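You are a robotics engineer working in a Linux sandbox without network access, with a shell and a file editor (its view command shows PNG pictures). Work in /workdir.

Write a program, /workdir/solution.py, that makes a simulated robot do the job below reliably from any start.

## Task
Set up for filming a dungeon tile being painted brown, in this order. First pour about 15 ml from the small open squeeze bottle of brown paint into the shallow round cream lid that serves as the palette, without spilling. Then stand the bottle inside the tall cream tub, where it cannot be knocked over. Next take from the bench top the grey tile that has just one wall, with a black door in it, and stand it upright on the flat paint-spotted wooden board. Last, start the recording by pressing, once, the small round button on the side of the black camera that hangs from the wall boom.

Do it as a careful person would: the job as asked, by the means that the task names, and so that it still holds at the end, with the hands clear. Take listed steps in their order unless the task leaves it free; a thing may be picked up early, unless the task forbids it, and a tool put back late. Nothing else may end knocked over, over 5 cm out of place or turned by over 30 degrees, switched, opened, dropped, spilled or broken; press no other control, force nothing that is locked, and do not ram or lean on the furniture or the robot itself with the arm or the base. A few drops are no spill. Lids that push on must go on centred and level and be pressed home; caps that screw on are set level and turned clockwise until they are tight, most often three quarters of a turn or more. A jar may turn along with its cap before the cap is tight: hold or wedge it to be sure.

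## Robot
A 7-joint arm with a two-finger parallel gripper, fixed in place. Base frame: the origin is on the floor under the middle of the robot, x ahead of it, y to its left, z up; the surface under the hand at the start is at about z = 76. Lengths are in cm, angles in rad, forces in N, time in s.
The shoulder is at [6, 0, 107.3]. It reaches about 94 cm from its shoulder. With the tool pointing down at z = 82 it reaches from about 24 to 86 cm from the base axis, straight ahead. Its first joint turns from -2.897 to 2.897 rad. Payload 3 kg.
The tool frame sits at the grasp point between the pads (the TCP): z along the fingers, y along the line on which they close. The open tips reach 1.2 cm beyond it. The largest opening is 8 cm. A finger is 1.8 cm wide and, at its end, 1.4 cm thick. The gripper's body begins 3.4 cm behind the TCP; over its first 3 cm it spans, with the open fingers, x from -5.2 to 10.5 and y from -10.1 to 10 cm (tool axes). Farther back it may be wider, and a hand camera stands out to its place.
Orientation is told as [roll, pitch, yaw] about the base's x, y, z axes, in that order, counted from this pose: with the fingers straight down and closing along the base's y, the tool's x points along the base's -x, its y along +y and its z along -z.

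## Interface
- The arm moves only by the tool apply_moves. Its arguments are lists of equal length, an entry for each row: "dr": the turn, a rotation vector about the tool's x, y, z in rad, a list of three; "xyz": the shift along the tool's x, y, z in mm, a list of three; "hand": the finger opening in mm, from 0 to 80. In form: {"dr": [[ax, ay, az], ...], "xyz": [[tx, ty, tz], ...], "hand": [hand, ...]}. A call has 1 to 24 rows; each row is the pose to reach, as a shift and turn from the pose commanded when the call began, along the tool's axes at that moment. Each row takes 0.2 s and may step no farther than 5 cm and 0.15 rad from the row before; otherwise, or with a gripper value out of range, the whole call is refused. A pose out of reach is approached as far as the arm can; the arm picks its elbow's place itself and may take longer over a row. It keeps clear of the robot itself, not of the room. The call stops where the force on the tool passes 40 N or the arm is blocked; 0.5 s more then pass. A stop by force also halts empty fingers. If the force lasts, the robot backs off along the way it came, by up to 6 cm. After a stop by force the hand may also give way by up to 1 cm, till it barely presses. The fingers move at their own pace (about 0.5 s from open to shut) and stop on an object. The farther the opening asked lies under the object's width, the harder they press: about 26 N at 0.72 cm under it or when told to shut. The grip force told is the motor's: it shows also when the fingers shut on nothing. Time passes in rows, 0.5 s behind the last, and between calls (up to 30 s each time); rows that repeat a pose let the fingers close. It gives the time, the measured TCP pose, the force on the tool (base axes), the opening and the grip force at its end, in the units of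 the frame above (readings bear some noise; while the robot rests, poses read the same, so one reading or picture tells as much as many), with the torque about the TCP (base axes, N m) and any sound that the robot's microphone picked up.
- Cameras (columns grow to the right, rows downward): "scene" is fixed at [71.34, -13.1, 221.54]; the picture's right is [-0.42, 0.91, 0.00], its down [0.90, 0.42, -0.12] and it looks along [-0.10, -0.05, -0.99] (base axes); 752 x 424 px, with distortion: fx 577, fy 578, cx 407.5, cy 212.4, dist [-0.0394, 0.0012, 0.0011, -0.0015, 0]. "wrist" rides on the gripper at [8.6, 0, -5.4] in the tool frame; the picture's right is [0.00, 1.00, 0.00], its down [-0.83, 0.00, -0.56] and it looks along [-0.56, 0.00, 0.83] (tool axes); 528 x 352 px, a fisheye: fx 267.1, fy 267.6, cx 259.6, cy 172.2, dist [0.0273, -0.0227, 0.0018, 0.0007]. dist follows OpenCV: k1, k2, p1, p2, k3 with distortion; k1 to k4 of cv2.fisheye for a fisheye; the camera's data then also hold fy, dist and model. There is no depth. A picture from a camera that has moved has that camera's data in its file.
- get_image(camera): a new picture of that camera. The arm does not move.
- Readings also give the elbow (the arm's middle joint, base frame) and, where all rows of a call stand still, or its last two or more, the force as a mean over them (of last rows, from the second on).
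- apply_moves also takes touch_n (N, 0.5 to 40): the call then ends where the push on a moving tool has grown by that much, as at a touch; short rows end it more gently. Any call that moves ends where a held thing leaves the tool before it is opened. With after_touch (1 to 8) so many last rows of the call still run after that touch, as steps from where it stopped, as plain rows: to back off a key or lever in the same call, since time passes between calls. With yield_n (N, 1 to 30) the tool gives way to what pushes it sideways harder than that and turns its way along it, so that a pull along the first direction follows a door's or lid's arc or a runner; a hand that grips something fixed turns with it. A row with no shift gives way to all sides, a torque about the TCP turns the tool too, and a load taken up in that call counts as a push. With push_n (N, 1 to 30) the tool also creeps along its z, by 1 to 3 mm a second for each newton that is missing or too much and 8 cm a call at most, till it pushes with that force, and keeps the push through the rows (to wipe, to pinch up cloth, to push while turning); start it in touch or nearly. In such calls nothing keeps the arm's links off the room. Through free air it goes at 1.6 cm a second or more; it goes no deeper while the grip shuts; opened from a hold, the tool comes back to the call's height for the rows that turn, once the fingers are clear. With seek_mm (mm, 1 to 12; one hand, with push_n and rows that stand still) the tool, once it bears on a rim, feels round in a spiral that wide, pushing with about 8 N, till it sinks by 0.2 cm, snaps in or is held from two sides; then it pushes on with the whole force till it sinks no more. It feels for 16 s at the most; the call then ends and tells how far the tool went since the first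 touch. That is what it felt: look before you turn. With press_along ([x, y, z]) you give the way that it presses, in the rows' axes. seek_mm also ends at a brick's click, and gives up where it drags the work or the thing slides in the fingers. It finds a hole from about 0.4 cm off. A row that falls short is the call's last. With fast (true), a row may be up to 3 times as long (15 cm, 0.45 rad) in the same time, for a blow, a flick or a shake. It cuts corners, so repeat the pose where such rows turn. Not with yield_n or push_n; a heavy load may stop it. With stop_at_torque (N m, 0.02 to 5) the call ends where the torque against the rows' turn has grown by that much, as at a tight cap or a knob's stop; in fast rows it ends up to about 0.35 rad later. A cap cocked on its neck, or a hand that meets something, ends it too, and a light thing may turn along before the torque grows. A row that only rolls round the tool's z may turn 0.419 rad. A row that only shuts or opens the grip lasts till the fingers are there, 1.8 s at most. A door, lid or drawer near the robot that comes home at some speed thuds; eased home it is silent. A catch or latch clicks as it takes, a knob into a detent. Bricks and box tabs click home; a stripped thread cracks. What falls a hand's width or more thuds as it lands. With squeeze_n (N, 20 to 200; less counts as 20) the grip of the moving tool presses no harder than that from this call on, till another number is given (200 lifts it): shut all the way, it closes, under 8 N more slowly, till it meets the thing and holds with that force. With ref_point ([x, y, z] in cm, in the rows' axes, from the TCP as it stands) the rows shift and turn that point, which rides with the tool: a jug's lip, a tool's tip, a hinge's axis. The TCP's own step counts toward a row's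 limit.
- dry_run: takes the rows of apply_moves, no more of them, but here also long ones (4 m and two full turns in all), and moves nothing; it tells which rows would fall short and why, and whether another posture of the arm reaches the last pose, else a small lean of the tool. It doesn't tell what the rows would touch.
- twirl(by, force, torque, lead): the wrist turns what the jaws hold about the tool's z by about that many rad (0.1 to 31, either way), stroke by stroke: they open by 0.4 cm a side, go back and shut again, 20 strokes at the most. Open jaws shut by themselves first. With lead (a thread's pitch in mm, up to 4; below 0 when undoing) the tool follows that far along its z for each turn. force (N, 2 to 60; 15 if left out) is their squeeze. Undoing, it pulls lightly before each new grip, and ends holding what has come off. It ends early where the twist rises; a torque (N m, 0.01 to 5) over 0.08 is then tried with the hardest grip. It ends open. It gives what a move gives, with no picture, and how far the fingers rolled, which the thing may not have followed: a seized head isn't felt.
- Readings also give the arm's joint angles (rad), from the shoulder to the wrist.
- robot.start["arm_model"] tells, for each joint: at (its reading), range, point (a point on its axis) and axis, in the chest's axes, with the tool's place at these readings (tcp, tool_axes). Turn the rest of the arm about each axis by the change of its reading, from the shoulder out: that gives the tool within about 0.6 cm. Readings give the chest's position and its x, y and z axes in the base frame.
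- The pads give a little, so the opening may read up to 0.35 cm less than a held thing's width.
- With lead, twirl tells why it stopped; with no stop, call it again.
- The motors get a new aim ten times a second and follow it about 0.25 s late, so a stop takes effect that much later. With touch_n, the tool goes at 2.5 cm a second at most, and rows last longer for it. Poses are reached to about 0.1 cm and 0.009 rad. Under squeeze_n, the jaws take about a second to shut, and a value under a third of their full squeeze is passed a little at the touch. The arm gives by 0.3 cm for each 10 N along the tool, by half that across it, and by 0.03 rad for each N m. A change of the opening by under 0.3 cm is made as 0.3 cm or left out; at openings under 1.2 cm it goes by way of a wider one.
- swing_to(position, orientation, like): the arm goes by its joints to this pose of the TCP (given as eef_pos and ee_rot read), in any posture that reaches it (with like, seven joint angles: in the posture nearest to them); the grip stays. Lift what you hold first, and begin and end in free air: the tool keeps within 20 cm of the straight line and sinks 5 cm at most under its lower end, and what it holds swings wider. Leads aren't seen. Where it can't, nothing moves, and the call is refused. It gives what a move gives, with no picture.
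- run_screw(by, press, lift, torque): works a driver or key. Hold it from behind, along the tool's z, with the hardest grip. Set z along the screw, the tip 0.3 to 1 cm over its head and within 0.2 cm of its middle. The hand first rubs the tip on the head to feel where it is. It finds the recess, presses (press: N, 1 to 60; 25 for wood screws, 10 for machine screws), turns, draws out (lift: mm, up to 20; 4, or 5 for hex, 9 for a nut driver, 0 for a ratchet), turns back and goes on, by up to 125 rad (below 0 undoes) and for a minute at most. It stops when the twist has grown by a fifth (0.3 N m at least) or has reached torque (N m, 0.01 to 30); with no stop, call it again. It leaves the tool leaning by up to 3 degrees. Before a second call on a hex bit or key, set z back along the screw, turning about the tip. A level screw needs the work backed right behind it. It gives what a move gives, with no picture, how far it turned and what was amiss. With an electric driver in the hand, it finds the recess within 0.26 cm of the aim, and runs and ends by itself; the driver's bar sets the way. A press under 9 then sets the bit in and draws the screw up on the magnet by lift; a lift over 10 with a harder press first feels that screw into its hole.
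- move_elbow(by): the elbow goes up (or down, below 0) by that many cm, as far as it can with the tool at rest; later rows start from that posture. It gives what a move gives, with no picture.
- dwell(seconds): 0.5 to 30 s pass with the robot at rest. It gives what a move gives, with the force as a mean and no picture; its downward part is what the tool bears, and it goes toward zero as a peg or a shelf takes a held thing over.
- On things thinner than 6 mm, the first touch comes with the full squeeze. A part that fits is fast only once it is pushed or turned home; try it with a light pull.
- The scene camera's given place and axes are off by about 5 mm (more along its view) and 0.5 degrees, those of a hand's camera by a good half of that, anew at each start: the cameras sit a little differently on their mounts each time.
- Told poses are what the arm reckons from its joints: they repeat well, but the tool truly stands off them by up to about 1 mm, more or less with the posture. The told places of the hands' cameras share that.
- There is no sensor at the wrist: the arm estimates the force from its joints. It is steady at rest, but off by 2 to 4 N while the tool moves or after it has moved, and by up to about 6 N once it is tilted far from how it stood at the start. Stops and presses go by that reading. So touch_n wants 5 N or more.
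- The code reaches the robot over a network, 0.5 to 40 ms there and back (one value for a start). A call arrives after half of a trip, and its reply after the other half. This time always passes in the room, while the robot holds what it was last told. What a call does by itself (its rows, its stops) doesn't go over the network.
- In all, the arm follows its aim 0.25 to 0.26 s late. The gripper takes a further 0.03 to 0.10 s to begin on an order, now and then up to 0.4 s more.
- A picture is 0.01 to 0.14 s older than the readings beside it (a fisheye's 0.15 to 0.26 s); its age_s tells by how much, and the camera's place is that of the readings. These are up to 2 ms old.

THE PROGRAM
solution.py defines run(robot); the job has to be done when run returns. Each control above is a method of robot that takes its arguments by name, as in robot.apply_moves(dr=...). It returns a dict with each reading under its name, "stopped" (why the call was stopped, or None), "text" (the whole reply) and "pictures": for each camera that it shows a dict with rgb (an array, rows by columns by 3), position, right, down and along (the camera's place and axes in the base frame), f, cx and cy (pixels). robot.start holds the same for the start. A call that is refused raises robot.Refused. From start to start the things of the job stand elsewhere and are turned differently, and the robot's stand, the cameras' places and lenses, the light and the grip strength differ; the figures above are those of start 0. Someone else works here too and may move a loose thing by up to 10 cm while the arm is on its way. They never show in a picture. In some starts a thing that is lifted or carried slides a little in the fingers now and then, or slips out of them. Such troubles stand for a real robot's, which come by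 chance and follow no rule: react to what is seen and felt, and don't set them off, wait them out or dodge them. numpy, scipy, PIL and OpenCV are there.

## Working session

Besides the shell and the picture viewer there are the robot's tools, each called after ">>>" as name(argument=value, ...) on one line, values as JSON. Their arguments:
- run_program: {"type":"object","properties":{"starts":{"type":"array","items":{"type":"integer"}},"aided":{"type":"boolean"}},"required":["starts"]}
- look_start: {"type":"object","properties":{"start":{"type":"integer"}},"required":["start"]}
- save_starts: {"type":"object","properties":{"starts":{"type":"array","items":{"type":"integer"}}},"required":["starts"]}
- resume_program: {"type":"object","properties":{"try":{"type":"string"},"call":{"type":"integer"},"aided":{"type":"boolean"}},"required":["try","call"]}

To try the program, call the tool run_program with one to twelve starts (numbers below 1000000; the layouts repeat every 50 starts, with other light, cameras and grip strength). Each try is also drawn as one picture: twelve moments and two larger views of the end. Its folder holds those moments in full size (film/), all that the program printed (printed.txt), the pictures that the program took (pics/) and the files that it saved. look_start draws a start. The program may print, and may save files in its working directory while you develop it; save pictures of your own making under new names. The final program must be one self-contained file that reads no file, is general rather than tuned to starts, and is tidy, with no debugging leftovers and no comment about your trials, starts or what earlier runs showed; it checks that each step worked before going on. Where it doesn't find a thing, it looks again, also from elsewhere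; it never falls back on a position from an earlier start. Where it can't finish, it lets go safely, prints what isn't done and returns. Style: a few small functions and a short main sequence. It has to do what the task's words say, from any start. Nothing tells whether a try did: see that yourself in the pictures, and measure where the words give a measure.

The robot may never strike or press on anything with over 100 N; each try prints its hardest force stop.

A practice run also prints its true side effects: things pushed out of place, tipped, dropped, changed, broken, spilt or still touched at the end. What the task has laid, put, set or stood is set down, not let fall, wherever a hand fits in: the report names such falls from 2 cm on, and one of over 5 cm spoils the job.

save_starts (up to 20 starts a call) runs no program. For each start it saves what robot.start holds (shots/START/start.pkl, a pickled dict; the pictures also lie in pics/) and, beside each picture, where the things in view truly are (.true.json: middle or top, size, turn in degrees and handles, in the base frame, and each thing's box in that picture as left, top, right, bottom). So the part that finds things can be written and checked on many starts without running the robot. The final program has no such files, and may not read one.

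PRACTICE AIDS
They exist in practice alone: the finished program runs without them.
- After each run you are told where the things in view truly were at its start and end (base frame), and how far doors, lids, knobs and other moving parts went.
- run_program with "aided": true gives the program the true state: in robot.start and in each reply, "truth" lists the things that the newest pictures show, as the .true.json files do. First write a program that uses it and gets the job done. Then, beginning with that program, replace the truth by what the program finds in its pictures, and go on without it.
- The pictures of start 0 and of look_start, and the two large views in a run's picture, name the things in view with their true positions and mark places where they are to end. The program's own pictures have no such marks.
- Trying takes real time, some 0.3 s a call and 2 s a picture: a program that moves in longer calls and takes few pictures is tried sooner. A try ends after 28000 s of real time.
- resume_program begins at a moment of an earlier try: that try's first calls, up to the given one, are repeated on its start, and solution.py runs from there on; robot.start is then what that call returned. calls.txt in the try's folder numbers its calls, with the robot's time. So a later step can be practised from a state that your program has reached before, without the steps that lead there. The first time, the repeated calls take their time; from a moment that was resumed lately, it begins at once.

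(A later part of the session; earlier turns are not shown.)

```bash
cd /workdir && cat src/c_arm.py
```

```text
# ---------------------------------------------------------------- the arm

# Balls (x, y, z, radius) round the links, from the shoulder with all joints at zero ...
LINK_BALLS = {
    2: [(0, 0, 14, 7), (2, 0, 23, 7), (8.2, 4, 31.6, 7.5), (8.2, -4, 31.6, 7.5)],
    3: [(1, 0, 41, 7)],
    4: [(0, 0, 47, 6), (0, 4, 52, 5.5), (0, 7.5, 57, 4), (0, 8.7, 63, 4.3), (0, 7.5, 70, 6)],
    5: [(0, 0, 70, 5.5), (-8.8, 0, 66.5, 5.5), (-8.8, 0, 72, 5)],
}
# ... and round the hand and its camera, in the tool frame.
HAND_BALLS = [(0, y, z, 2.9) for y in (-8, -4, 0, 4, 8) for z in (-5.7, -9)] + [
    (-3.2, 0, -7, 3), (-4, 0, -5, 1.6), (9.4, 0, -6.8, 2.5), (5.5, 0, -8.5, 1.6), (0, 0, -14, 5),
    (0, -6.5, -13.5, 3.2)]
LOAD_BALLS = {"bottle": [(0, 0, z, 1.9) for z in (1.2, 3.2, 5.2, 7.2)] + [(0, 0, 9.5, 0.9)],
              "tile": [(x, y, 1.2, 1.9) for x in (-1.3, 1.3) for y in (-1.3, 1.3)]
              + [(WALL_MIDDLE, y, 4.5, 1.6) for y in (-1.4, 1.4)]}
# What the hand camera sees of a shut finger on the +y side, and of the hand's body.
FINGER = [box((-1, 1), (-0.1, 1.55), (-0.6, 1.2)),
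          np.r_[box((-1, 1), (0.7, 1.8), [-0.4]), box((-1, 1), (1.1, 2.8), (-2, -3.5))]]
PALM = [box((-2, 1), (y, y + 3), (-3.05, -6)) for y in range(-12, 12, 3)]
POST, POST_RADIUS = np.array([-15.3, 17.1]), 3.0  # the upright on the robot's own stand
REST = np.array([0, -0.3, 0, 2.0, 0, 1.4, -0.7])
FOLDED = np.array([0, -0.7, 0, 2.3, 0, 1.54, 0])


def span(a, b):
    """How far postures are apart."""
    return np.linalg.norm(np.subtract(a, b) * [2, 2, 1.5, 1.5, 1, 1, 0.7], axis=-1)


class Arm:
    """Kinematics, clearance and movements of the robot."""

    def __init__(self, robot):
        self.robot, self.now = robot, robot.start
        model = robot.start["arm_model"]
        chest = shift(*robot.start["chest position"])
        self.low, self.high = np.array(model["range"]).T
        self.axes, self.points = np.array(model["axis"]), apply(chest, model["point"])
        self.axes /= np.linalg.norm(self.axes, axis=1, keepdims=True)
        self.zero = np.array(model["at"])
        self.tool = chest @ shift(*model["tcp"])
        self.tool[:3, :3] = Rotation.from_matrix(np.transpose(model["tool_axes"])).as_matrix()
        straight = np.linalg.inv(self.links(np.zeros((1, 7)))[:, 0]) @ shift(*self.points[1])
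        self.balls = [(j, apply(straight[j], np.array(b)[:, :3]), np.array(b)[:, 3])
                      for j, b in LINK_BALLS.items()]
        wrist = robot.start["pictures"]["wrist"]
        self.misplaced = self.mount_error(View(wrist))
        self.eye = apply(np.linalg.inv(self.pose), wrist["position"]) + self.misplaced
        self.sight = self.pose[:3, :3].T @ wrist["along"]
        self.opening = 8.0
        self.held = self.width = self.grip = None  # what is in the hand; grip: the tool's pose in its frame
        self.first_grip = None  # the grip on the bottle as it was taken
        self.obstacles = cKDTree([[0, 0, 0]])
        self.wariness = 0.0  # more room to keep, after the arm has met something
        self.clicks = 0

    @property
    def joints(self):
        return np.array(self.now["joint angles"])

    @property
    def pose(self):
        pose = shift(*self.now["eef_pos"])
        pose[:3, :3] = Rotation.from_euler("xyz", self.now["ee_rot"]).as_matrix()
        return pose @ DOWN

    def links(self, joints):
        """For each joint and posture, how the link behind it has moved since the start."""
        moved = np.tile(np.eye(4), (7, len(joints), 1, 1))
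        for j, (axis, point) in enumerate(zip(self.axes, self.points)):
            cross = np.cross(np.eye(3), axis)
            angle = (joints[:, j] - self.zero[j])[:, None, None]
            spin = np.eye(3) + np.sin(angle) * cross + (1 - np.cos(angle)) * (cross @ cross)
            moved[j, :, :3, :3], moved[j, :, :3, 3] = spin, point - spin @ point
            if j:
                moved[j] = moved[j - 1] @ moved[j]
        return moved

    def forward(self, joints):
        return self.links(np.atleast_2d(joints))[6] @ self.tool

    def solve(self, poses, joints, rounds):
        """Least-change inverse kinematics; gives the postures and which of them are there."""
        for _ in range(rounds):
            links = self.links(joints)
            tool = links[6] @ self.tool
            axes = np.einsum("jnab,jb->nja", links[:, :, :3, :3], self.axes)
            points = np.einsum("jnab,jb->nja", links[:, :, :3], np.c_[self.points, np.ones(7)])
            rates = np.concatenate([np.cross(axes, tool[:, None, :3, 3] - points) / 30, axes], 2)
            spin = Rotation.from_matrix(poses[:, :3, :3] @ tool[:, :3, :3].swapaxes(1, 2))
            error = np.c_[(poses - tool)[:, :3, 3] / 30, spin.as_rotvec()]
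            damped = rates.swapaxes(1, 2) @ rates + 5e-4 * np.eye(6)
            step = (rates @ np.linalg.solve(damped, error[..., None]))[..., 0]
            step /= np.maximum(1, abs(step).max(1, keepdims=True) / 0.4)
            joints = np.clip(joints + step, self.low + 0.05, self.high - 0.05)
        return joints, np.linalg.norm(error, axis=1) < 4e-3

    def body(self, joints):
        """The balls round arm, hand and load: their centres for each posture, and their radii."""
        links = self.links(joints)
        hand = np.array(HAND_BALLS + [(0, side * (self.now["finger_gap"] / 2 + y), z, r) for side in (-1, 1)
                                      for y, z, r in ((0.7, 0.2, 1.1), (1.8, -2.2, 1.3))])
        if self.held:
            load = np.array(LOAD_BALLS[self.held])
            hand = np.r_[hand, np.c_[apply(np.linalg.inv(self.grip), load[:, :3]), load[:, 3]]]
        balls = self.balls + [(6, apply(self.tool, hand[:, :3]), hand[:, 3])]
        centres = [c @ links[j, :, :3, :3].swapaxes(1, 2) + links[j, :, None, :3, 3] for j, c, _ in balls]
        return np.concatenate(centres, 1), np.concatenate([r for _, _, r in balls])

    def clearance(self, joints):
        """The least room between the balls and the obstacles, the bench or the robot's trunk."""
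        centres, radii = self.body(joints)
        room = np.minimum(self.obstacles.query(centres, distance_upper_bound=12)[0], 12)
        room = np.minimum(room, np.linalg.norm(centres[..., :2] - POST, axis=2) - POST_RADIUS + 1)
        trunk = centres[:, 10:] - self.points[1]
        trunk[..., 2] = np.maximum(trunk[..., 2] - 10, 0)
        room[:, 10:] = np.minimum(room[:, 10:], np.linalg.norm(trunk, axis=2) - 12)
        height = centres[..., 2] - radii - BENCH + np.where(radii > 2, -0.2, 1)  # fingers and load may go lower
        return np.where(height < 0, -99, np.minimum(room - radii, height + 1)).min(1)

    def rate(self, ways, joints):
        """Follows ways of poses from these postures; gives their least room and their strain."""
        room, strain = np.full(len(ways), 3.0), np.zeros(len(ways))
        joints, alive = joints.copy(), np.arange(len(ways))
        for step in range(ways.shape[1]):
            new, there = self.solve(ways[alive, step], joints[alive], 5)
            there &= abs(new - joints[alive]).max(1) < 0.7
            joints[alive] = new
            slack = np.minimum(new - self.low, self.high - new).min(1)
            slack = np.minimum(slack, new[:, 3] - 0.45)
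            strain[alive] = np.maximum(strain[alive], np.maximum(0, 0.3 - slack) * 10)
            room[alive] = np.where(there & (slack > 0.08), np.minimum(room[alive], self.clearance(new)), -99)
            alive = alive[room[alive] > -1]
            if not len(alive):
                break
        return room, strain

    def plan(self, ways, costs=0.0, need=0.5, tries=4):
        """Ranks ways (lists of poses) by room, ease and cost; gives (number, first posture)s."""
        ways = np.array(ways)
        number = np.tile(np.arange(len(ways)), tries)
        seeds = np.tile(REST, (len(number), 1))
        seeds[:, 0] = np.arctan2(ways[number, 0, 1, 3], ways[number, 0, 0, 3])
        seeds += RANDOM.normal(size=seeds.shape) * [0.3, 0.3, 0.4, 0.3, 0.8, 0.5, 1.3]
        seeds[:len(ways)] = self.joints
        joints, there = self.solve(ways[number, 0], seeds, 25)
        number, joints = number[there], joints[there]
        if not len(number):
            return []
        room, strain = self.rate(ways[number], joints)
        cost = ((costs + np.zeros(len(ways)))[number] - room + 2 * np.maximum(1.2 - room, 0) + strain
                + 0.3 * abs(joints[:, 2]) + 0.25 * np.linalg.norm(joints - self.joints, axis=1))
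        self.last_plan = number, room, strain, cost
        return [(number[k], joints[k]) for k in np.argsort(cost) if room[k] >= need]

    def lean(self, joints):
        """How far from upright the held thing is in these postures."""
        grip = self.grip[2, :3] if self.held else np.zeros(3)
        return np.arccos(np.clip(self.forward(joints)[:, 2, :3] @ grip, -1, 1))

    def waypoints(self, goal, count=1500):
        """Postures round the direct way to goal; half of them draw the tool in and up, but don't tip it."""
        direct = np.linspace(self.joints, goal, count)
        spread = np.array([0.5, 0.4, 0.4, 0.4, 0.6, 0.5, 0.8]) * RANDOM.uniform(0.15, 1, (count, 1))
        nodes = np.clip(direct + RANDOM.normal(size=direct.shape) * spread, self.low + 0.1, self.high - 0.1)
        poses = between(self.pose, self.forward(goal)[0], count)
        poses[:, :3, 3] = self.forward(nodes)[:, :3, 3] * RANDOM.uniform((0.3, 0.3, 1), 1, (count, 3))
        poses[:, 2, 3] = RANDOM.uniform(BENCH + 12, BENCH + 45, count)
        nodes[::2] = self.solve(poses[::2], nodes[::2], 10)[0]
        return RANDOM.permutation(nodes)

    def route(self, goal, margin=3.0):
        """Postures that lead clear of everything to goal, or None: a tree grows from each end."""
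        def spare(joints):
            return np.where(self.lean(joints) < most_lean, self.clearance(joints), -99)

        def advance(a, b):
            line = np.linspace(a, b, int(span(a, b) / 0.06) + 3)
            need = np.minimum(margin, (tight + 2 * span(line[:, None], ends)).min(1))
            blocked = np.nonzero(spare(line) < need)[0]
            return line[max(blocked[0] - 3, 0)] if len(blocked) else b

        def shorten(path):
            last = next(k for k in range(len(path))[::-1] if k < 2 or advance(path[0], path[k]) is path[k])
            return path[:1] + (shorten(path[last:]) if last else [])

        ends, nodes = np.array([self.joints, goal]), self.waypoints(goal)
        tight, most_lean = self.clearance(ends) - 0.3, max(*self.lean(ends), 35 * DEG) + 8 * DEG
        nodes = nodes[spare(nodes) > margin + 1][:300]
        trees = [[[end]] for end in ends]
        for count, target in enumerate([goal, *nodes[np.argsort(span(nodes[:, None], ends).sum(1))]]):
            for tree in trees[::(-1) ** count]:
                path = tree[np.argmin(span([path[-1] for path in tree], target))]
                target = advance(path[-1], target)
                tree.append(path + [target])
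            if trees[0][-1][-1] is trees[1][-1][-1]:
                return shorten(trees[0][-1] + trees[1][-1][-2::-1])
        return None

    def swing(self, joints):
        pose = self.forward(joints)[0]
        angles = Rotation.from_matrix((pose @ DOWN)[:3, :3]).as_euler("xyz")
        self.now = self.robot.swing_to(position=pose[:3, 3].tolist(), orientation=angles.tolist(),
                                       like=joints.tolist())
        self.check()

    def lost(self):
        return bool(self.held) and self.now["finger_gap"] < self.width - 0.6

    def check(self, may_touch=False):
        self.clicks += "click" in (self.now.get("heard") or "")
        if self.lost():
            raise Trouble(f"the {self.held} slipped out of the fingers")
        if self.now["stopped"] and not may_touch:
            self.wariness += 0.7
            raise Trouble("the arm was stopped: " + self.now["stopped"])

    def wait(self, seconds):
        self.now = self.robot.dwell(seconds=seconds)
        self.check()

    def travel(self, goal):
        """Takes the arm clear of everything to a posture; tells whether it got there."""
        path = self.route(goal)
        if path is None:
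            return False
        try:
            for a, b in zip(path, path[1:]):
                for posture in np.linspace(a, b, int(abs(b - a).max() / 0.7) + 2)[1:]:
                    self.swing(posture)
        except self.robot.Refused:
            return False
        return True

    def move(self, *goals, step=2.5, swivel=0.1, rest=1, **options):
        """Moves the tool straight through these poses; with touch_n, tells whether it was stopped."""
        rows = [self.pose]
        for goal in goals:
            distance, angle = apart(rows[-1], goal)
            rows += list(between(rows[-1], goal, int(max(distance / step, angle / swivel)) + 1))
        rows = rows[1:] + rows[-1:] * rest
        for k in range(0, len(rows), 24):
            steps = np.linalg.inv(self.pose) @ rows[k:k + 24]
            self.now = self.robot.apply_moves(
                dr=Rotation.from_matrix(steps[:, :3, :3]).as_rotvec().tolist(),
                xyz=(steps[:, :3, 3] * 10).tolist(), hand=[self.opening * 10] * len(steps), **options)
            self.check("touch_n" in options)
            if self.now["stopped"]:
                break
        return bool(self.now["stopped"])

    def open(self, opening):
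        self.held, self.opening = None, opening
        self.move(self.pose, rest=3, squeeze_n=20)

    def gaze(self, target, heading, dip, distance, aside=0.0):
        """The tool pose at which the hand camera looks down at target, turned aside by so much."""
        lean = np.pi / 2 - dip - np.arccos(self.sight[2])
        eye = shift(*target) @ turn("z", heading) @ turn("y", dip) @ shift(-distance)
        return eye @ turn("z", aside) @ turn("y", -dip) @ leaning(0, lean) @ shift(*-self.eye)

    def mount_error(self, view):
        """How far the hand camera is from its told place, judged by the pads' edges in its picture."""
        y = self.now["finger_gap"] / 2 + 0.9
        edges = [(np.linspace((0.9, y, -0.25), (0.9, y, 0.95), 8), (0, 0.1, 0)),
                 (np.linspace((0.7, y, -0.45), (-0.6, y, -0.45), 8), (0, 0, -0.15)),
                 (np.linspace((0.9, y + 0.1, 1.15), (0.9, y + 0.4, 1.15), 3), (0, 0, -0.12))]
        sides = [np.concatenate([(line + sign * np.array(to_white)) * (1, mirror, 1)
                                 for line, to_white in edges for mirror in (-1, 1)]) for sign in (1, -1)]

        def contrast(errors):
            white, black = [view.sample(view.light, apply(self.pose, side - np.reshape(errors, (-1, 1, 3))))
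                            for side in sides]
            return np.tanh(white - black).mean(1)

        errors = box(*[np.linspace(-1.2, 1.2, 25)] * 3)
        return climb(lambda error: contrast(error)[0], errors[np.argmax(contrast(errors))], [0.05] * 3, 4)[0]

    def view(self, picture):
        centres, radii = self.body(self.joints[None])
        parts = [ball(centre, radius * 1.1 + 0.3) for centre, radius in zip(centres[0], radii)]
        if picture["model"] != "fisheye":
            return View(picture, parts)
        half = self.now["finger_gap"] / 2
        hand = PALM + [(part + (0, half, 0)) * (1, side, 1) for part in FINGER for side in (-1, 1)]
        return View(picture, parts[:4] + [apply(self.pose, part) for part in hand],
                    self.pose[:3, :3] @ self.misplaced)

    def seen_grip(self, view, *ranges):
        """The grip on the bottle by its label, within these shifts (x, y, z) and swings from the first grip."""
        def grip(slide):
            return shift(*slide[:3]) @ self.first_grip @ turn("y", slide[3])

        def misfit(slide):
            return 0.5 * slide[1] ** 2 - view.label(tool @ np.linalg.inv(grip(slide)))

        tool, slides = self.pose, np.array(list(product(*ranges)))
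        start = min(slides, key=misfit)
        best = minimize(misfit, start, method="Nelder-Mead", options={
            "initial_simplex": [start, *start + np.diag(np.ptp(slides, axis=0) / 20)], "xatol": 2e-3})
        note("slide", (best.x * (1, 1, 1, 57.3)).round(2), round(best.fun, 2))
        if best.fun > -0.2 or (np.array(apart(self.grip, grip(best.x * (1, 0, 1, 1)))) > (0.5, 0.04)).any(): brief(f"follow {(best.x * (1, 1, 1, 57.3)).round(1)} {best.fun:.2f}")
        return grip(best.x * (1, 0, 1, 1)) if best.fun < -0.2 else self.grip

    def look(self, camera="wrist"):
        view = self.view(self.robot.get_image(camera=camera)["pictures"][camera])
        if camera == "wrist" and self.held == "bottle":
            self.grip = self.seen_grip(view, [0], (-0.15, 0.15), np.arange(-0.4, 1.5, 0.2), np.arange(-9, 40, 3) * DEG)
        return view
```

```bash
cd /workdir && cat src/d_scene.py
```

```text
# ---------------------------------------------------------------- the bench

def solid(parts, per_cm=2):
    """Points that fill these convex parts."""
    share = np.linspace(0, 1, 13)[:, None, None, None]
    points = np.concatenate([(p[:, None] * share + p * (1 - share)).reshape(-1, 3) for p in parts])
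    return np.unique((points * per_cm).round(), axis=0) / per_cm


THINGS = {"board": 7.5, "bottle": 1.6, "lid": 2.9, "tub": 3.7, "tile": 3.2}  # with their radii
SOLIDS = {name: solid([points for _, points in SHAPES[name]]) for name in THINGS}
SOLIDS["camera"] = solid([(CAMERA_BODY[:, None] + ball(0, 0.7)[::4]).reshape(-1, 3), ball(KNOB + (1, 0, 0), 1.7),
                          ball((0.2, -0.2, 24.2), 1.8), *rod((-0.5, 2, 31), BOOM[1], 2.5, 3), *rod(*BOOM[1:], 3, 2)])
CLEAR_CUP = solid([rings((2.8, 0), (4, 10))])  # only the dark water in it shows


class Scene:
    """Where the things of the job stand, and how high all else on the bench reaches."""

    def __init__(self, arm):
        self.arm, self.places, self.rests, self.cups = arm, {}, {}, []
        self.cells = grid((0, 0), 115, 1.0)
        self.levels = np.arange(0, 42, 1.5)
        self.heights = np.where(np.linalg.norm(self.cells[..., :2], axis=2) > 33, 42.0, 0.0)
        self.drift = np.zeros(3)
        above = arm.robot.start["pictures"]["scene"]
        self.middle = above["position"] + np.multiply(
            above["along"], (BENCH - above["position"][2]) / above["along"][2])

    def pose(self, name):
        return standing(self.places[name]) @ self.rests[name]

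    def carve(self, view):
        """Wherever the view goes through to the mat or the floor, nothing stands that high."""
        free = (view.fitness("mat") + view.fitness("floor")) * view.open > 0.06 + view.fitness("black")
        free = np.pad(cv2.erode(cv2.medianBlur(np.uint8(free), 7), cv2.getStructuringElement(cv2.MORPH_ELLIPSE, (5, 5))), 1)
        for level in self.levels:
            rows, columns = np.nonzero(self.heights > level)
            pixels = view.project(self.cells[rows, columns] + (0, 0, level)) + 1.5
            u, v = np.clip(pixels, 0, np.array(free.shape[::-1]) - 1).astype(int).T
            self.heights[rows[free[v, u] > 0], columns[free[v, u] > 0]] = level

    def unblock(self, view):
        """Leaves out of a view what the boom and the thing in the hand hide."""
        arm = self.arm
        poses = {"camera": self.pose("camera")}
        if arm.held:
            poses[arm.held] = arm.pose @ np.linalg.inv(arm.grip)
        view.hide([apply(pose, (points[:, None] + ball(0, 0.3)[::7]).reshape(-1, 3))
                   for name, pose in poses.items() for _, points in SHAPES[name]])
        return view

    def look(self, camera="wrist"):
        view = self.arm.look(camera)
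        if camera == "scene":
            view.eye = view.eye + self.drift
        self.carve(view)
        return view

    def avoid(self, but=None):
        """Tells the arm what to keep clear of."""
        full = self.levels + 0.1 < self.heights[..., None]
        full[..., 0] = False
        rows, columns, levels = np.nonzero(full & ~binary_erosion(full, border_value=1))
        points = [self.cells[rows, columns] + self.levels[levels, None] * (0, 0, 1)]
        points += [apply(standing(place), CLEAR_CUP) for place in self.cups]
        points += [apply(self.pose(name), SOLIDS[name]) for name in self.places if name not in (but, self.arm.held)]
        self.arm.obstacles = cKDTree(np.concatenate(points))

    def go(self, ways, costs=0.0, but=None, need=0.5, tries=4):
        """Takes the arm to the first pose of the best of these ways and gives its number.

        The ways themselves may come close to the thing named in but."""
        for less, more in ((-self.arm.wariness, 1), (0.5, 3), (1, 3)):
            self.avoid(but)
            ranked = self.arm.plan(ways, costs, need - less, tries * more)
            self.avoid()
            for number, joints in ranked[:8]:
                if self.arm.travel(joints):
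                    return number
            brief("tight")
        raise Trouble("no clear way for the arm")

    def spot(self, name, views, middle, reach, lead=1.0, **options):
        """Notes the thing's place if the views show it near middle, that much clearer than anywhere else."""
        found = find(name, views, middle, reach, **options)
        others = [quality for quality, place, _ in found if np.linalg.norm((place - found[0][1])[:2]) > 5]
        good = bool(found) and found[0][0] > max(0.25, lead * max(others, default=0))
        if good:
            _, self.places[name], self.rests[name] = found[0]
        return good

    def survey(self):
        """Looks over the bench from the folded arm, from more sides until all is found."""
        arm, hand, above = self.arm, [], []
        ahead = np.arctan2(self.middle[1], self.middle[0] - 6)
        here = np.clip(arm.joints[0] - ahead, -0.4, 0.4)
        for sides, lead in (([here, np.copysign(0.75, here), -np.copysign(0.75, here)], 1.25),
                            ([-0.3, 0.3], 1.1), ([1.1, -1.1], 1.0)):
            for side in sides:
                arm.travel(FOLDED + [np.clip(ahead + side, -2.4, 1.65), 0, 0, 0, 0, 0, 0.65 * side])
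                hand.append(arm.look())
                above.append(arm.look("scene"))
                if len(hand) == 1 and self.spot("camera", hand + above, self.middle, 70):
                    arm.obstacles = cKDTree(apply(self.pose("camera"), SOLIDS["camera"]))
            missing = self.take_stock(hand, above[-2:], lead)
            if not missing:
                return
            brief(f"survey missed {missing}")
        raise Trouble(f"the {missing} isn't to be found")

    def take_stock(self, hand, above, lead):
        """Finds all things and obstacles in these views; gives the name of a thing that is missing."""
        views = hand + above
        if not self.spot("camera", views, self.middle, 70, lead):
            return "camera"
        if not self.spot("board", [self.unblock(view) for view in views], self.middle, 70, lead):
            return "board"
        by_hand, from_above = (fit("board", some, self.places["board"], any_yaw=False)[0] for some in (hand, above))
        drift = np.clip(by_hand - from_above, -2.5, 2.5) * (1, 1, 0)
        self.drift += drift
        for view in above:
            view.eye = view.eye + drift
        for name in THINGS:
            if not self.spot(name, views, self.middle, 70, lead):
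                return name
        self.cups = [place for quality, place, _ in find("cup", views, self.middle, 70, count=8) if quality > 0.2]
        for view in views:
            self.carve(view)
        for name, radius in THINGS.items():
            self.heights[np.linalg.norm(self.cells[..., :2] - self.places[name][:2], axis=2) < radius + 2] = 0
        return None

    def vacant(self, points):
        """Which of these points lie where nothing else has stood."""
        rows, columns = np.moveaxis(np.clip(points[..., :2].round() + 115, 0, 230).astype(int), -1, 0)
        return self.heights[rows, columns] == 0

    def over_board(self, name, margin):
        """Whether the thing's middle lies that far inside the board's edges."""
        middle = apply(np.linalg.inv(self.pose("board")), [*self.places[name][:2], BENCH])
        return (abs(middle[:2]) < BOARD_SIZE / 2 - margin).all()

    def gaze(self, name, distances, shun=None):
        """Brings the hand camera to look at a thing, past what is held; gives its heading."""
        target = (*self.places[name][:2], BENCH + 2)
        options = list(product(HEADINGS, (40 * DEG, 50 * DEG, 62 * DEG), distances,
                               (-0.45, 0.45) if self.arm.held else (0,)))
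        costs = [abs(dip - 0.87) * 4 + distance / 3 + (0 if shun is None else 4 * np.cos(heading - shun))
                 for heading, dip, distance, _ in options]
        ways = [[self.arm.gaze(target, *option)] for option in options]
        return options[self.go(ways, costs, need=1.5, tries=2)][0]

    def inspect(self, name):
        """Measures a thing in a near look, if need be from a new place, and gives that view."""
        for _ in range(4):
            view = self.look()
            if self.confirm(name, view):
                return view
            self.gaze(name, (17, 21, 26))
        raise Trouble(f"the {name} doesn't stay in its place")

    def search(self, name):
        """Looks for a thing that isn't where it was, from one side after another."""
        views, heading, middle = [], None, self.places[name]
        rests = TILE_RESTS if name == "tile" else [UPRIGHT]
        for reach, vacant in ((14, self.vacant), (16, self.vacant), (25, self.vacant), (25, None), (45, self.vacant)):
            heading = self.gaze(name, (20 + reach / 2, 30 + reach / 2), heading)
            views += [self.unblock(self.look(camera)) for camera in ("wrist", "scene")]
            if self.spot(name, views, middle, reach, 1.1, rests=rests, vacant=vacant) and len(views) > 2:
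                if name != "board" and self.over_board(name, -1):
                    self.rests[name] = shift(z=BOARD_HEIGHT) @ self.rests[name]
                brief(f"found {name} {self.pose(name)[:3, 3].round(1)} up {self.pose(name)[2, :3].round(1)}")
                return
        raise Trouble(f"the {name} isn't to be found")

    def measure(self, name, view):
        """Notes a thing's place anew if a near view shows it close to the old one; tells whether it does."""
        old = self.places[name]
        place, sharpness = refine(name, self.unblock(view).lenient(), old, self.rests[name])
        note("confirm", name, (place - old).round(2), round(sharpness, 2))
        there = sharpness > 0.35 and np.linalg.norm((place - old) * (1, 1, 4)) < 1.8
        if there:
            self.places[name] = place
        if not there or sharpness < 0.42: brief(f"{'dim' if there else 'lost'} {name} {(place - old).round(2)} {sharpness:.2f}")
        return there

    def confirm(self, name, view=None):
        """Measures a thing from where the hand is, or searches; tells whether it has stayed put."""
        there = self.measure(name, view or self.look())
        if not there:
            self.search(name)
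        return there

    def watch(self, name):
        """Makes sure of a thing's place at the last moment, when the hand can't go searching."""
        if not self.measure(name, self.look()):
            raise Trouble(f"the {name} has left its place")

    def reach(self, name, way, options, costs=0.0, **limits):
        """Goes to the head of the best way(*option) to a thing that is still there; gives that option."""
        for _ in range(4):
            option = options[self.go([way(*option) for option in options], costs, but=name, **limits)]
            if self.confirm(name):
                return option
        raise Trouble(f"the {name} doesn't stay in its place")
```

```bash
cd /workdir && cat src/e_job.py; cat lib.py; cat rv.py; cat dev_log.py
```

```text
# ---------------------------------------------------------------- taking and setting down

def take(scene, name, grips, costs, width):
    """Picks a thing up with the best of these grips (tool poses in the thing's frame)."""
    arm = scene.arm

    def way(grip):
        tool = scene.pose(name) @ grip
        return [tool @ shift(z=-back) for back in (11, 8, 5, 2.5, 0)] + [shift(z=up) @ tool for up in (3, 6)]

    opening = min(8.0, 2.5 * width + 1)
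    for _ in range(4):
        arm.open(opening)
        grip, = scene.reach(name, way, list(product(grips)), costs)
        arm.move(way(grip)[2])
        if not scene.confirm(name):
            continue
        poses = way(grip)
        if not arm.move(poses[4], touch_n=10):
            arm.open(0)
            if abs(arm.now["finger_gap"] - width) < 0.45:
                arm.width, arm.grip = arm.now["finger_gap"], grip
                if name == "bottle":
                    arm.first_grip = arm.grip = turn("z", -np.arctan2(grip[1, 2], grip[0, 2])) @ grip
                    arm.first_grip = arm.grip = arm.seen_grip(
                        arm.look(), np.arange(-1.2, 1.3, 0.2), (-0.15, 0.15), np.arange(-0.3, 0.4, 0.1), [0])
                arm.held = name
                arm.move(poses[-1], step=1.5)
                return
            arm.open(opening)
        brief(f"missed {name} {arm.now['finger_gap']}")
        arm.move(poses[0])
        scene.search(name)
    raise Trouble(f"the {name} can't be gripped")


def set_down(scene, goal):
    """Lowers the held thing till it stands at the pose goal, lets go and draws the hand up."""
    arm, name = scene.arm, scene.arm.held
    above, tool = arm.pose, goal @ arm.grip
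    if arm.move(shift(z=2.5) @ tool, touch_n=6):
        arm.move(above)
        raise Trouble(f"the {name} met something on its way down")
    touched = arm.move(shift(z=-0.3) @ tool, step=0.25, touch_n=5)
    note("down", touched, (arm.pose - tool)[:3, 3].round(2), arm.now["force"])
    arm.open(min(8.0, arm.width + 2.8))
    scene.places[name] = np.array([goal[0, 3], goal[1, 3], np.arctan2(goal[1, 0], goal[0, 0])])
    scene.rests[name] = shift(z=goal[2, 3] - BENCH)
    arm.move(shift(z=4) @ tool, step=1)
    arm.move(shift(z=4) @ tool @ shift(z=-7))


def lowering(goal, grip):
    """The tool's way down to where the held thing has the pose goal, and its way out."""
    tool = goal @ grip
    return [shift(z=z) @ tool for z in (6, 3, 0)] + [shift(z=4) @ tool @ shift(z=-back) for back in (0, 3.5, 7)]


def free_hand(scene):
    """Looks for what has slipped out of the hand, or stands what it holds where it came from."""
    arm, name = scene.arm, scene.arm.held
    if arm.lost():
        scene.places[name][:2] = arm.pose[:2, 3]
        arm.open(8)
        scene.search(name)
    elif name:
        goals = [standing([*scene.places[name][:2], heading]) for heading in HEADINGS]
        set_down(scene, goals[scene.go([lowering(goal, arm.grip) for goal in goals])])


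def attempt(step, scene, *arguments, tries=4):
    """Does a step; after a trouble it begins again with the hand free."""
    for count in range(tries):
        try:
            if count:
                free_hand(scene)
            return step(scene, *arguments)
        except (Trouble, scene.arm.robot.Refused) as trouble:
            brief(f"TROUBLE {trouble}"[:70])
            if count == tries - 1:
                raise


# ---------------------------------------------------------------- the bottle

WANTED, ML_PER_CM, PUDDLE_HEIGHT = 15.0, 20.0, 0.6
FIRST_TILT, ML_PER_DEGREE = 86.0, 3.3


def hold_bottle(scene):
    """Takes the bottle by its shoulder, anew if it has slid far in the fingers."""
    arm = scene.arm
    if arm.held and (np.array(apart(arm.grip, arm.first_grip)) > (0.6, 20 * DEG)).any():
        brief("regrip")
        free_hand(scene)
    if not arm.held:
        grips = [shift(z=8.0) @ leaning(heading, lean * DEG) for lean in (46, 35) for heading in HEADINGS]
        take(scene, "bottle", grips, np.repeat([0, 2.5], len(HEADINGS)), 2 * BOTTLE_RADIUS)


def pouring(lid, heading, height, tilt):
    """The pose of the bottle that has its lip over the lid's middle at this tilt."""
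    height = max(height, BOTTLE_HEIGHT * np.cos(tilt) + 1.05 * np.sin(tilt) + 2.5)
    return (shift(*lid[:3, 3]) @ turn("z", heading) @ shift(0.9, 0, height) @ turn("y", tilt)
            @ shift(-MOUTH_RADIUS, 0, -BOTTLE_HEIGHT))


def steepest_fall(view, image, lid, radii, heights):
    """The (radius, height) along this line at which the image falls most, on the lid's far side."""
    arcs = [rings(circle, count=150)[np.r_[-20:21]] for circle in np.broadcast(radii, heights)]
    fall = -np.gradient(view.sample(image, apply(lid, arcs)).mean(1))
    weights = np.maximum(fall - 0.7 * fall.max(), 1e-9) * (abs(np.arange(len(fall)) - fall.argmax()) < 10)
    return weights @ np.transpose(np.broadcast_arrays(radii, heights)) / weights.sum()


def gauge(view, place):
    """The ml in the lid: by the paint's height on the far wall, or by the spread of a first puddle."""
    lid = standing([*place[:2], view.bearing(place)])
    floor = apply(lid, rings((0.5, PUDDLE_HEIGHT), (1.3, PUDDLE_HEIGHT), (1.7, PUDDLE_HEIGHT)) + (0.7, 0, 0))
    covered = np.mean(view.sample(view.tint, floor[None])[..., 1] > 0.7)
    red, _, blue = cv2.split(view.rgb)
    rim = steepest_fall(view, red, lid, LID_RIM + np.linspace(-0.4, 0.4, 33), LID_HEIGHT)[0]
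    lid = lid @ shift(rim - LID_RIM)
    level = steepest_fall(view, red - 0.6 * blue, lid, LID_BORE, np.linspace(-1.5, LID_HEIGHT, 133))[1]
    note("  covered", round(covered, 2), "rim", round(rim, 2), "level", round(level, 2))
    return max(7 * covered, ML_PER_CM * (level - LID_FLOOR) * (covered > 0.5))


def pour_portion(scene, tilt):
    """Holds the bottle at a tilt over the lid till it stops running; ends with the lid in view beside it."""
    arm = scene.arm

    def way(heading, roll, height):
        lid = scene.pose("lid")
        poses = [pouring(lid, heading, height, angle * DEG) @ turn("z", roll) @ arm.grip
                 for angle in np.linspace(42, tilt, 6)]
        aside = (np.linalg.inv(poses[0]) @ lid)[1, 3]
        return [poses[0] @ shift(y=aside - np.copysign(7, aside))] + poses[1:]

    hold_bottle(scene)
    options = list(product(HEADINGS, (-0.3, 0.3, -0.6, 0.6, -0.9, 0.9), (4.4, 6.5, 8.5)))
    moves = [apart(arm.pose, way(*option)[0])[1] > 0.1 for option in options]  # the same way pours alike
    option = scene.reach("lid", way, options, np.abs(options) @ (0, 1, 1) + 3 * np.array(moves), tries=2)
    note("pour option", np.round(option, 2))
    try:
        arm.move(*way(*option)[1:-1], swivel=0.08)
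        for _ in range(3):
            scene.watch("lid")
            if apart(arm.pose, way(*option)[-1])[1] > 0.5 * DEG:
                arm.move(way(*option)[-1], swivel=0.05)
            arm.wait(4)
        brief(f"({arm.lean(arm.joints)[0] / DEG:.1f})")
    finally:
        arm.move(*way(*option)[-2:0:-1], swivel=0.08, rest=8)
    arm.move(way(*option)[0], step=1.5)


def pour(scene):
    """Tilts the bottle a little farther each time, till the lid holds what is wanted."""
    tilt = FIRST_TILT
    for _ in range(14):
        attempt(pour_portion, scene, tilt)
        amount = gauge(attempt(Scene.inspect, scene, "lid"), scene.places["lid"])
        brief(f"ml {amount:.1f}")
        if amount > WANTED - 1.5:
            return
        tilt += min((WANTED - 0.3 - amount) / ML_PER_DEGREE, 2.0 if amount > 2 else 3.0)
    raise Trouble("the lid doesn't fill")


def stow_bottle(scene):
    """Lowers the bottle into the tub as deep as the fingers, which don't fit in, allow."""
    arm = scene.arm

    def goal(heading, short):
        tips = apply(arm.grip, box((-0.9, 0.9), [0], [1.1]))[:, 2].min()
        return standing([*scene.places["tub"][:2], heading]) @ shift(-short, 0, max(TUB_FLOOR, TUB_HEIGHT + 0.5 - tips))

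    def way(*option):
        return [goal(*option) @ shift(x, 0, 8.3) @ arm.grip for x in (-6, 0)] + lowering(goal(*option), arm.grip)

    hold_bottle(scene)
    options = list(product(HEADINGS, (0, 0.8)))
    option = scene.reach("tub", way, options, [3 * short for _, short in options])
    arm.move(way(*option)[1])
    scene.watch("tub")
    arm.move(way(*option)[1])
    set_down(scene, goal(*option))


def stow(scene):
    """Stands the bottle in the tub and makes sure that the tub still stands round it."""
    attempt(stow_bottle, scene)
    scene.inspect("tub")
    if np.linalg.norm((scene.places["tub"] - scene.places["bottle"])[:2]) > 3:
        raise Trouble("the bottle isn't in the tub")


# ---------------------------------------------------------------- the tile

def tile_grips(rest):
    """Grips on the top of the wall or, where that lies on the bench, across the tile; and their width."""
    leans = np.array([0, -15, 15, -30, 30, -38, 38, -45, 45, -52, 52, -60, 60]) * DEG
    if abs(rest[2, 0]) < 0.5:
        grips, width = [shift(WALL_MIDDLE, 0, 4.8) @ leaning(side * np.pi / 2, lean)
                        for lean in leans for side in (-1, 1)], WALL_THICKNESS
    else:
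        grips, width = [shift(0.7, 0, 4.3) @ leaning(heading, lean)
                        for lean in leans for heading in (0, np.pi)], TILE_WIDTH
    return [grip for grip in grips if (rest @ grip)[2, 2] < -0.45], width


def move_tile(scene):
    arm = scene.arm

    def goal(heading):
        return scene.pose("board") @ turn("z", heading) @ shift(z=BOARD_HEIGHT)

    def way(heading, grip):
        return [shift(z=9) @ goal(heading) @ grip] + lowering(goal(heading), grip)

    def cost(grip):
        possible = arm.plan([way(heading, grip) for heading in HEADINGS], need=0)
        return 1.5 * np.arccos(-grip[2, 2]) + (0 if len(possible) > 5 else 3 if possible else 30)

    grips, width = tile_grips(scene.rests["tile"])
    scene.avoid("board")
    take(scene, "tile", grips, [cost(grip) for grip in grips], width)
    heading, grip = scene.reach("board", way, list(product(HEADINGS, [arm.grip])))
    arm.move(way(heading, grip)[1])
    scene.watch("board")
    set_down(scene, goal(heading))
    scene.inspect("tile")
    scene.inspect("board")
    if scene.rests["tile"][2, 2] < 0.9 or not scene.over_board("tile", 3):
        raise Trouble("the tile doesn't stand on the board")


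# ---------------------------------------------------------------- the button

def brightest(views, poses, middle, bright, dark):
    """The one of these poses of the camera at which a circle about middle is brighter than others."""
    total = 0
    for view in views:
        light = [view.sample(view.light, (apply(turn("y", np.pi / 2), rings((radius, 0), count=20)) + middle)
                             @ poses[:, :3, :3].swapaxes(1, 2) + poses[:, None, :3, 3])
                 for radius in (bright, *dark)]
        total += np.tanh(3 * (light[0] - np.max(light[1:], 0))).mean(1) / len(views)
    return poses[np.argmax(total)], total.max()


def find_button(views, camera):
    """The camera's pose by the bright ring of the button and the knob's cap, and how clear they are."""
    for reach, count in ((1.8, 29), (0.15, 7)):
        line = np.linspace(-reach, reach, count)
        poses = np.array([camera @ shift(*step) for step in box(line, line, line[abs(line) < 0.3])])
        camera, ring = brightest(views, poses, BUTTON, 0.47, (0.2, 0.8))
    poses = np.array([camera @ shift(*BUTTON) @ turn("z", angle * DEG) @ shift(*-BUTTON) for angle in range(-18, 19)])
    camera, cap = brightest(views, poses, KNOB, 0.15, (0.5,))
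    note("ring", round(ring, 2), "cap", round(cap, 2))
    return camera, ring


def presses(eye):
    """Tool poses in the camera's frame that put a corner of the shut fingers on the button, and their costs."""
    fingers = solid([box((-0.9, 0.9), (-1.42, 1.42), (-0.5, 1.15)),
                     np.r_[box((-0.9, 0.9), (-1.5, 1.5), [-0.5]), box((-0.9, 0.9), (-2.7, 2.7), [-2.1])]], 8)
    tools, costs = [], []
    for heading, dip, spin in product((-16, -8, 0, 15, 30), (-30, -15, 0, 15, 30, 45), range(0, 360, 15)):
        tool = leaning(heading * DEG, (90 - dip) * DEG) @ turn("z", spin * DEG)
        corners = apply(tool, box((-0.8, 0.8), (-1.3, 1.3), [1.15]))
        second, lead = corners[np.argsort(corners[:, 0])[-2:]]
        tool = shift(*(BUTTON - lead)) @ tool
        beside = apply(tool, fingers) - KNOB
        room = np.linalg.norm(beside[beside[:, 0] > -0.4, 1:], axis=1).min() - KNOB_RADIUS
        sight = BUTTON - apply(tool @ shift(z=-6), eye)
        square = sight[0] / np.linalg.norm(sight)
        if room > 0.3 and lead[0] - second[0] > 0.15 and square > 0.6:
            tools.append(tool)
            costs.append(-6 * room - 6 * square)
    return tools, np.array(costs)


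def press_button(scene):
    """Finds the button in two looks and presses it in one stroke."""
    arm = scene.arm
    arm.open(0)
    tools, costs = presses(arm.eye)

    def way(camera, tool):
        return [camera @ tool @ shift(0, -3, -8), camera @ tool @ shift(0, 2, -5), camera @ shift(-3) @ tool]

    camera = scene.pose("camera")
    tool = tools[scene.go([way(camera, tool) for tool in tools], costs + RANDOM.random(len(costs)), need=0.3)]
    views = [scene.look()]
    camera, _ = find_button(views, camera)
    arm.move(way(camera, tool)[1])
    camera, clear = find_button(views + [scene.look()], camera)
    brief(f"button {apply(camera, BUTTON).round(2)} yaw {np.arctan2(camera[1, 0], camera[0, 0]) / DEG:.0f} q {clear:.2f}")
    if clear > 0.5:
        scene.places["camera"] = np.array([*camera[:2, 3], np.arctan2(camera[1, 0], camera[0, 0])])
        arm.move(way(camera, tool)[2])
        arm.move(camera @ shift(1.0) @ tool, step=0.2, touch_n=10)
        brief(f"depth {(np.linalg.inv(camera) @ arm.pose - tool)[:3, 3].round(2)} {arm.now.get('heard')}")
        arm.move(way(camera, tool)[2])
    arm.move(*way(camera, tool)[1::-1])


def start_recording(scene):
    """Presses the button; tries again only if it hasn't clicked."""
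    before = scene.arm.clicks
    for _ in range(4):
        try:
            press_button(scene)
        except Trouble as trouble:
            print("At the button:", trouble)
        if scene.arm.clicks > before:
            return
    raise Trouble("the button doesn't click")


# ---------------------------------------------------------------- the job

STEPS = [("find the things", Scene.survey),
         ("pour the paint", pour),
         ("stand the bottle in the tub", stow),
         ("stand the tile on the board", lambda scene: attempt(move_tile, scene)),
         ("start the recording", start_recording)]


def withdraw(scene):
    """Stands what is still held back on the bench and folds the arm."""
    arm = scene.arm
    if arm.lost():
        arm.open(8)
    free_hand(scene)
    arm.travel(FOLDED + [np.clip(arm.joints[0], -1.5, 1.5), 0, 0, 0, 0, 0, 0])


def run(robot):
    scene = Scene(Arm(robot))
    for number, (_, step) in enumerate(STEPS):
        try:
            step(scene)
        except (Trouble, robot.Refused) as trouble:
            print(f"Stopped, as {trouble}. Not done:", "; ".join(task for task, _ in STEPS[number:]))
            break
    try:
        attempt(withdraw, scene, tries=2)
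    except (Trouble, robot.Refused) as trouble:
        print("The arm stays where it is, as", trouble)
import glob,types,pickle,json,time,sys
for f in sorted(glob.glob('/workdir/src/[a-y]_*.py')): exec(compile(open(f).read(),f,'exec'))
from truth import truth,bench,start,rz,SH
import vis
def fake(st): return types.SimpleNamespace(start=st)
def draw(view,name,place,im=None,rest=UPRIGHT,col=(255,0,255)):
    im=view.camera['rgb'].copy() if im is None else im
    for c,p in SHAPES[name]: cv2.polylines(im,[view.outline(apply(standing(place)@rest,p))],True,col,1,cv2.LINE_AA,4)
    return im
def wrap(a,p=360): return (a+p/2)%p-p/2
def true_place(s,n):
    if n=='camera':
        b=bench(s)
        if b is None: return None
        y=b[1]+np.arctan2(-.94,.33); return np.array([*(b[0]-rz(y)@BUTTON)[:2],y])
    t=truth(s)[n]; return np.array([*t['centre'][:2],t['yaw']*DEG])
def load_run(folder,with_start=True):
    st,log=pickle.load(open(folder+'/log.pkl','rb')); arm=Arm(fake(st)); V=[]
    if with_start: V=[('s0',arm.view(st['pictures']['scene'])),('w0',arm.view(st['pictures']['wrist']))]
    for n,now,r in log:
        arm.now=now; arm.opening=now['finger_gap']
        V.append((n,arm.view(list(r['pictures'].values())[0])))
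    return arm,V
def show(ims,cols,out='v/a.png'):
    from mont import mont
    mont([np.ascontiguousarray((np.dstack([i]*3) if i.ndim==2 else i[...,::-1]).clip(0,255).astype(np.uint8)) for i in ims],cols,out)
def offline_scene(s):
    f=sorted(glob.glob(f'runs/013_start{s}'))[-1]
    arm,V=load_run(f,False); sc=Scene(arm)
    ok=sc.take_stock([v for n,v in V[1::2]],[v for n,v in V[2::2]])
    return sc,ok,V
def height_picture(sc,half=55,k=5):
    c=sc.middle[:2].round().astype(int); H=np.pad(sc.heights,60)[c[0]+175-half:c[0]+175+half,c[1]+175-half:c[1]+175+half]
    im=cv2.applyColorMap((np.sqrt(H/42)*255).astype(np.uint8),cv2.COLORMAP_TURBO)[...,::-1]
    im=cv2.resize(np.ascontiguousarray(im),None,fx=k,fy=k,interpolation=0)
    P=lambda p:(int((p[1]-c[1]+half+.5)*k),int((p[0]-c[0]+half+.5)*k))
    for n,p in sc.places.items(): cv2.circle(im,P(p),int(THINGS.get(n,4)*k),(255,255,255),1); cv2.putText(im,n[:3],P(p),0,.4,(255,255,255))
    for p in sc.cups: cv2.circle(im,P(p),4*k,(255,0,255),1)
    return im
class Run:
    def __init__(s,folder):
        s.start,s.log,extra=pickle.load(open('runs/'+folder+'/log.pkl','rb')); s.arm=Arm(fake(s.start)); s.scene=Scene(s.arm)
        if extra: s.scene.heights,s.scene.cups=extra
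        s.pics=[k+1 for k,e in enumerate(s.log) if e['call']=='get_image']
    def at(s,k):
        e=s.log[k-1]; a=s.arm; a.now=e['now']; a.held=e['held']; a.grip=e['grip']; s.scene.places={n:np.array(p) for n,p in e['places'].items()}
        s.scene.rests=e.get('rests') or {n:UPRIGHT for n in e['places']}
        if e.get('more'): a.width,a.first_grip,a.label,a.opening=e['more']
        s.truth={SH.get(t['name'],t['name']):t for t in e['reply'].get('truth',[])}
        if e['call']=='get_image': return a.view(list(e['reply']['pictures'].values())[0])
    def where(s,k): return '>'.join(x for x in s.log[k-1]['stack'][2:] if x not in('look','f','<listcomp>'))
    def picture(s,k,lines=True):
        v=s.at(k); im=v.camera['rgb'].copy()
        if lines:
            for n,p in s.scene.places.items():
                if n!=s.arm.held and (np.r_[p[:2],80]-v.eye)@v.axes[2]>3: draw(v,n,p,im,s.scene.rests[n])
            if s.arm.held:
                for c,p in SHAPES[s.arm.held]: cv2.polylines(im,[v.outline(apply(s.arm.pose@np.linalg.inv(s.arm.grip),p))],True,(0,255,0),1,cv2.LINE_AA,4)
        cv2.putText(im,f'{k} {s.where(k)}',(20,14),0,0.45,(255,255,0)); return cv2.resize(im,(528,352))
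def crop(v,p,half=45,k=4):
    u,w=v.project([*p[:2],77]).round().astype(int); im=np.pad(v.camera['rgb'],((half,half),(half,half),(0,0)))[w:w+2*half,u:u+2*half]
    return cv2.resize(im,None,fx=k,fy=k,interpolation=cv2.INTER_CUBIC)
def unroll(v,place):
    away=np.arctan2(*(place[:2]-v.eye[:2])[::-1])+np.linspace(-1.2,1.2,240)[:,None]
    z=np.linspace(2.8,-0.6,171)
    wall=np.stack(np.broadcast_arrays(LID_BORE*np.cos(away),LID_BORE*np.sin(away),z),-1)+(*place[:2],BENCH)
    im=v.sample(v.rgb,wall).transpose(1,0,2).copy()
    for h in (0.25,1.0,1.75): im[int(round((2.8-h)*50)),::20]=(255,0,255)
    return cv2.resize(im,(360,256))
def side_view(v,p):
    a=np.arctan2(*(v.eye[:2]-p[:2])[::-1])+np.linspace(-1.3,1.3,90)[None]; z=np.linspace(10,2,321)[:,None]
    pts=np.stack(np.broadcast_arrays(1.5*np.cos(a),1.5*np.sin(a),z),-1)+(*p[:2],BENCH)
    im=(v.sample(v.rgb,pts)*1.6).clip(0,255)
    for h in range(3,10): im[(10-h)*40,:6]=(255,0,255)
    return im
note=brief=print
def binding(arm,way,q):
    worst=(99,)
    for i,p in enumerate(way):
        q,ok=arm.solve(p[None],q.reshape(1,7),8); c,rad=arm.body(q); d,j=arm.obstacles.query(c[0]); d=d-rad; b=np.argmin(d)
        d2=c[0,:,2]-BENCH+1-rad
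        if d[b]<worst[0]: worst=(d[b].round(1),'step',i,'ball',int(b),(arm.obstacles.data[j[b]]-(0,0,76)).round().tolist())
        if d2.min()<worst[0]: worst=(d2.min().round(1),'step',i,'ball',int(np.argmin(d2)),'bench')
    return worst
def survey_views(s):
    f=sorted(g for g in glob.glob(f'runs/*_start{s}') if os.path.exists(g+'/log.pkl') and (g[5:8]>='032' or g[5:8] in('013','028')))
    if not f: return None
    f=f[-1]
    if f[5:8]=='013': arm,V=load_run(f,False); V=[v for n,v in V[1:]]
    else: r=Run(f[5:]); arm=r.arm; V=[r.at(k) for k in r.pics if r.where(k)=='survey']
    return arm,V
import os
from lib import *
r=Run(sys.argv[1]); ks=eval(sys.argv[2]) if len(sys.argv)>2 else None
if ks is None: print([(k,r.where(k)) for k in r.pics])
else: show([r.picture(k) for k in ks],min(3,len(ks)))

# ---- development wrapper: logs every call
import pickle,time,traceback,sys
_run=run
class _Rec:
    def __init__(s,robot): s.r=robot; s.start=robot.start; s.Refused=robot.Refused; s.log=[]; s.now=robot.start; s.seen={}; s.hand={}; s.was=False; s.note(robot.start)
    def note(s,r):
        for t in r.get('truth',[]):
            c=np.array(t['centre']); o=s.seen.get(t['name'])
            if o is not None and 'clear mix' not in t['name'] and np.linalg.norm(c-o)>0.25 and not any(k in t['name'] and _S and _S[0].arm.held==n for k,n in (('stone paint bottle','bottle'),('single','tile'))):
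                (note if any(k in t['name'] for k in ('stone paint bottle','single')) and s.was else brief)(f"MOVED {t['name']} {o}->{c} tilt {t.get('tilt')} call {len(s.log)}")
            s.seen[t['name']]=c
            a=_S[0].arm if _S else None
            if a and a.held and {'bottle':'earth stone paint bottle','tile':'single doorway tile'}[a.held]==t['name']:
                P=a.pose@np.linalg.inv(a.grip); d=a.pose[:3,:3].T@(c-apply(P,(0,0,5.05 if a.held=='bottle' else 2.9)))
                d=np.r_[d,(t.get('tilt',0)-np.degrees(np.arccos(min(1,P[2,2]))))/8]
                note('inhand',len(s.log),d.round(2))
                if abs(d-s.hand.setdefault(a.held,d)).max()>0.35: brief(f"SLID {a.held} {len(s.log)} {(d*(1,1,1,8)).round(1)}"); s.hand[a.held]=d
    def __getattr__(s,n):
        def f(**k):
            st=[x.name for x in traceback.extract_stack()[:-1] if x.filename.endswith('solution.py')]
            try: r=getattr(s.r,n)(**k)
            except s.Refused as e: brief(f'REFUSED {n} {str(e)[:80]}'); raise
            if n!='get_image':
                s.now=r
                if r['stopped']: (note if 'as much as was asked' in r['stopped'] and st[-2] in ('set_down','press_button') else brief)(f"STOP {len(s.log)+1} {st[-2]} {r['stopped'][:75]}")
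                if r.get('heard') and 'press_button' not in st: brief(f'SOUND {len(s.log)+1} {st[-2]} '+str(r['heard']))
            a=_S[0].arm if _S else None
            if a and a.held: s.was=True
            if a and not a.held: s.hand={}
            if a and 'move_tile' in st and not a.held and 'set_down' not in st and n!='get_image' and 'take' in st: s.was=False
            s.log.append(dict(call=n,args=k,stack=st,now=s.now,reply=r,held=a and a.held,grip=a and a.grip,places={n:np.array(p) for n,p in _S[0].places.items()} if _S else {},rests=dict(_S[0].rests) if _S else {},more=a and (a.width,a.first_grip,None,a.opening)))
            if n=='get_image': s.note(r)
            return r
        return f
_S=[]
_init=Scene.__init__
def _i(self,arm): _init(self,arm); _S.append(self)
Scene.__init__=_i
def run(robot):
    rec=_Rec(robot); t=time.process_time()
    try: _run(rec)
    except Exception as e: note(traceback.format_exc()); brief('EXC '+repr(e)+' '+'>'.join(x.name for x in traceback.extract_tb(e.__traceback__)[2:]))
    print(' | '.join(BRIEF),'| cpu',round(time.process_time()-t)); open('notes.txt','w').write(chr(10).join(NOTES))
    pickle.dump((rec.start,rec.log,_S and (_S[0].heights,_S[0].cups)),open('log.pkl','wb'))
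```

```bash
cd /workdir && export OMP_NUM_THREADS=1 OPENBLAS_NUM_THREADS=1; ls runs | tail -30; ls runs/039_start22; cat runs/039_start22/printed.txt | cut -c1-1500; head -30 runs/039_start22/calls.txt | cut -c1-250; python rv.py 039_start22
```

```text
033_start10
033_start11
033_start12
033_start13
033_start2
033_start8
033_start9
034_start11
034_start13
034_start14
034_start15
034_start16
034_start8
035_start13
035_start17
035_start18
035_start19
035_start2
035_start8
036_start17
037_start17
038_start17
039_start18
039_start20
039_start21
039_start22
039_start23
039_start25
039_start26
039_start27
calls.txt
film
film.png
log.pkl
notes.txt
pics
printed.txt
solution.py
Stopped, as the arm was stopped: the arm was blocked (forearm on something outside); the commanded pose is now the measured one. Not done: pour the paint; stand the bottle in the tub; stand the tile on the board; start the recording
STOP 15 travel the force on the tool passed its limit at 40 N (the readings are from after | TROUBLE the arm was stopped: the force on the tool passed its limit at | STOP 17 travel the force on the tool passed its limit at 58 N (the readings are from after | TROUBLE the arm was stopped: the force on the tool passed its limit at | STOP 19 travel the force on the tool passed its limit at 40 N (the readings are from after | TROUBLE the arm was stopped: the force on the tool passed its limit at | STOP 21 travel the arm was blocked (forearm on something outside); the commanded pose is n | TROUBLE the arm was stopped: the arm was blocked (forearm on something | cpu 45
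1 2.4 s swing_to
2 4.0 s swing_to
3 4.0 s get_image
4 4.1 s get_image
5 10.7 s swing_to
6 10.7 s get_image
7 10.8 s get_image
8 12.6 s swing_to
9 14.1 s swing_to
10 15.5 s swing_to
11 15.5 s get_image
12 15.6 s get_image
13 46.9 s apply_moves
14 49.2 s swing_to
15 50.5 s swing_to
16 51.8 s apply_moves
17 53.5 s swing_to
18 55.0 s apply_moves
19 57.1 s swing_to
20 58.4 s apply_moves
21 61.0 s swing_to
22 62.9 s swing_to
23 64.5 s swing_to
24 66.0 s swing_to
[(3, 'survey'), (4, 'survey'), (6, 'survey'), (7, 'survey'), (11, 'survey'), (12, 'survey')]
```

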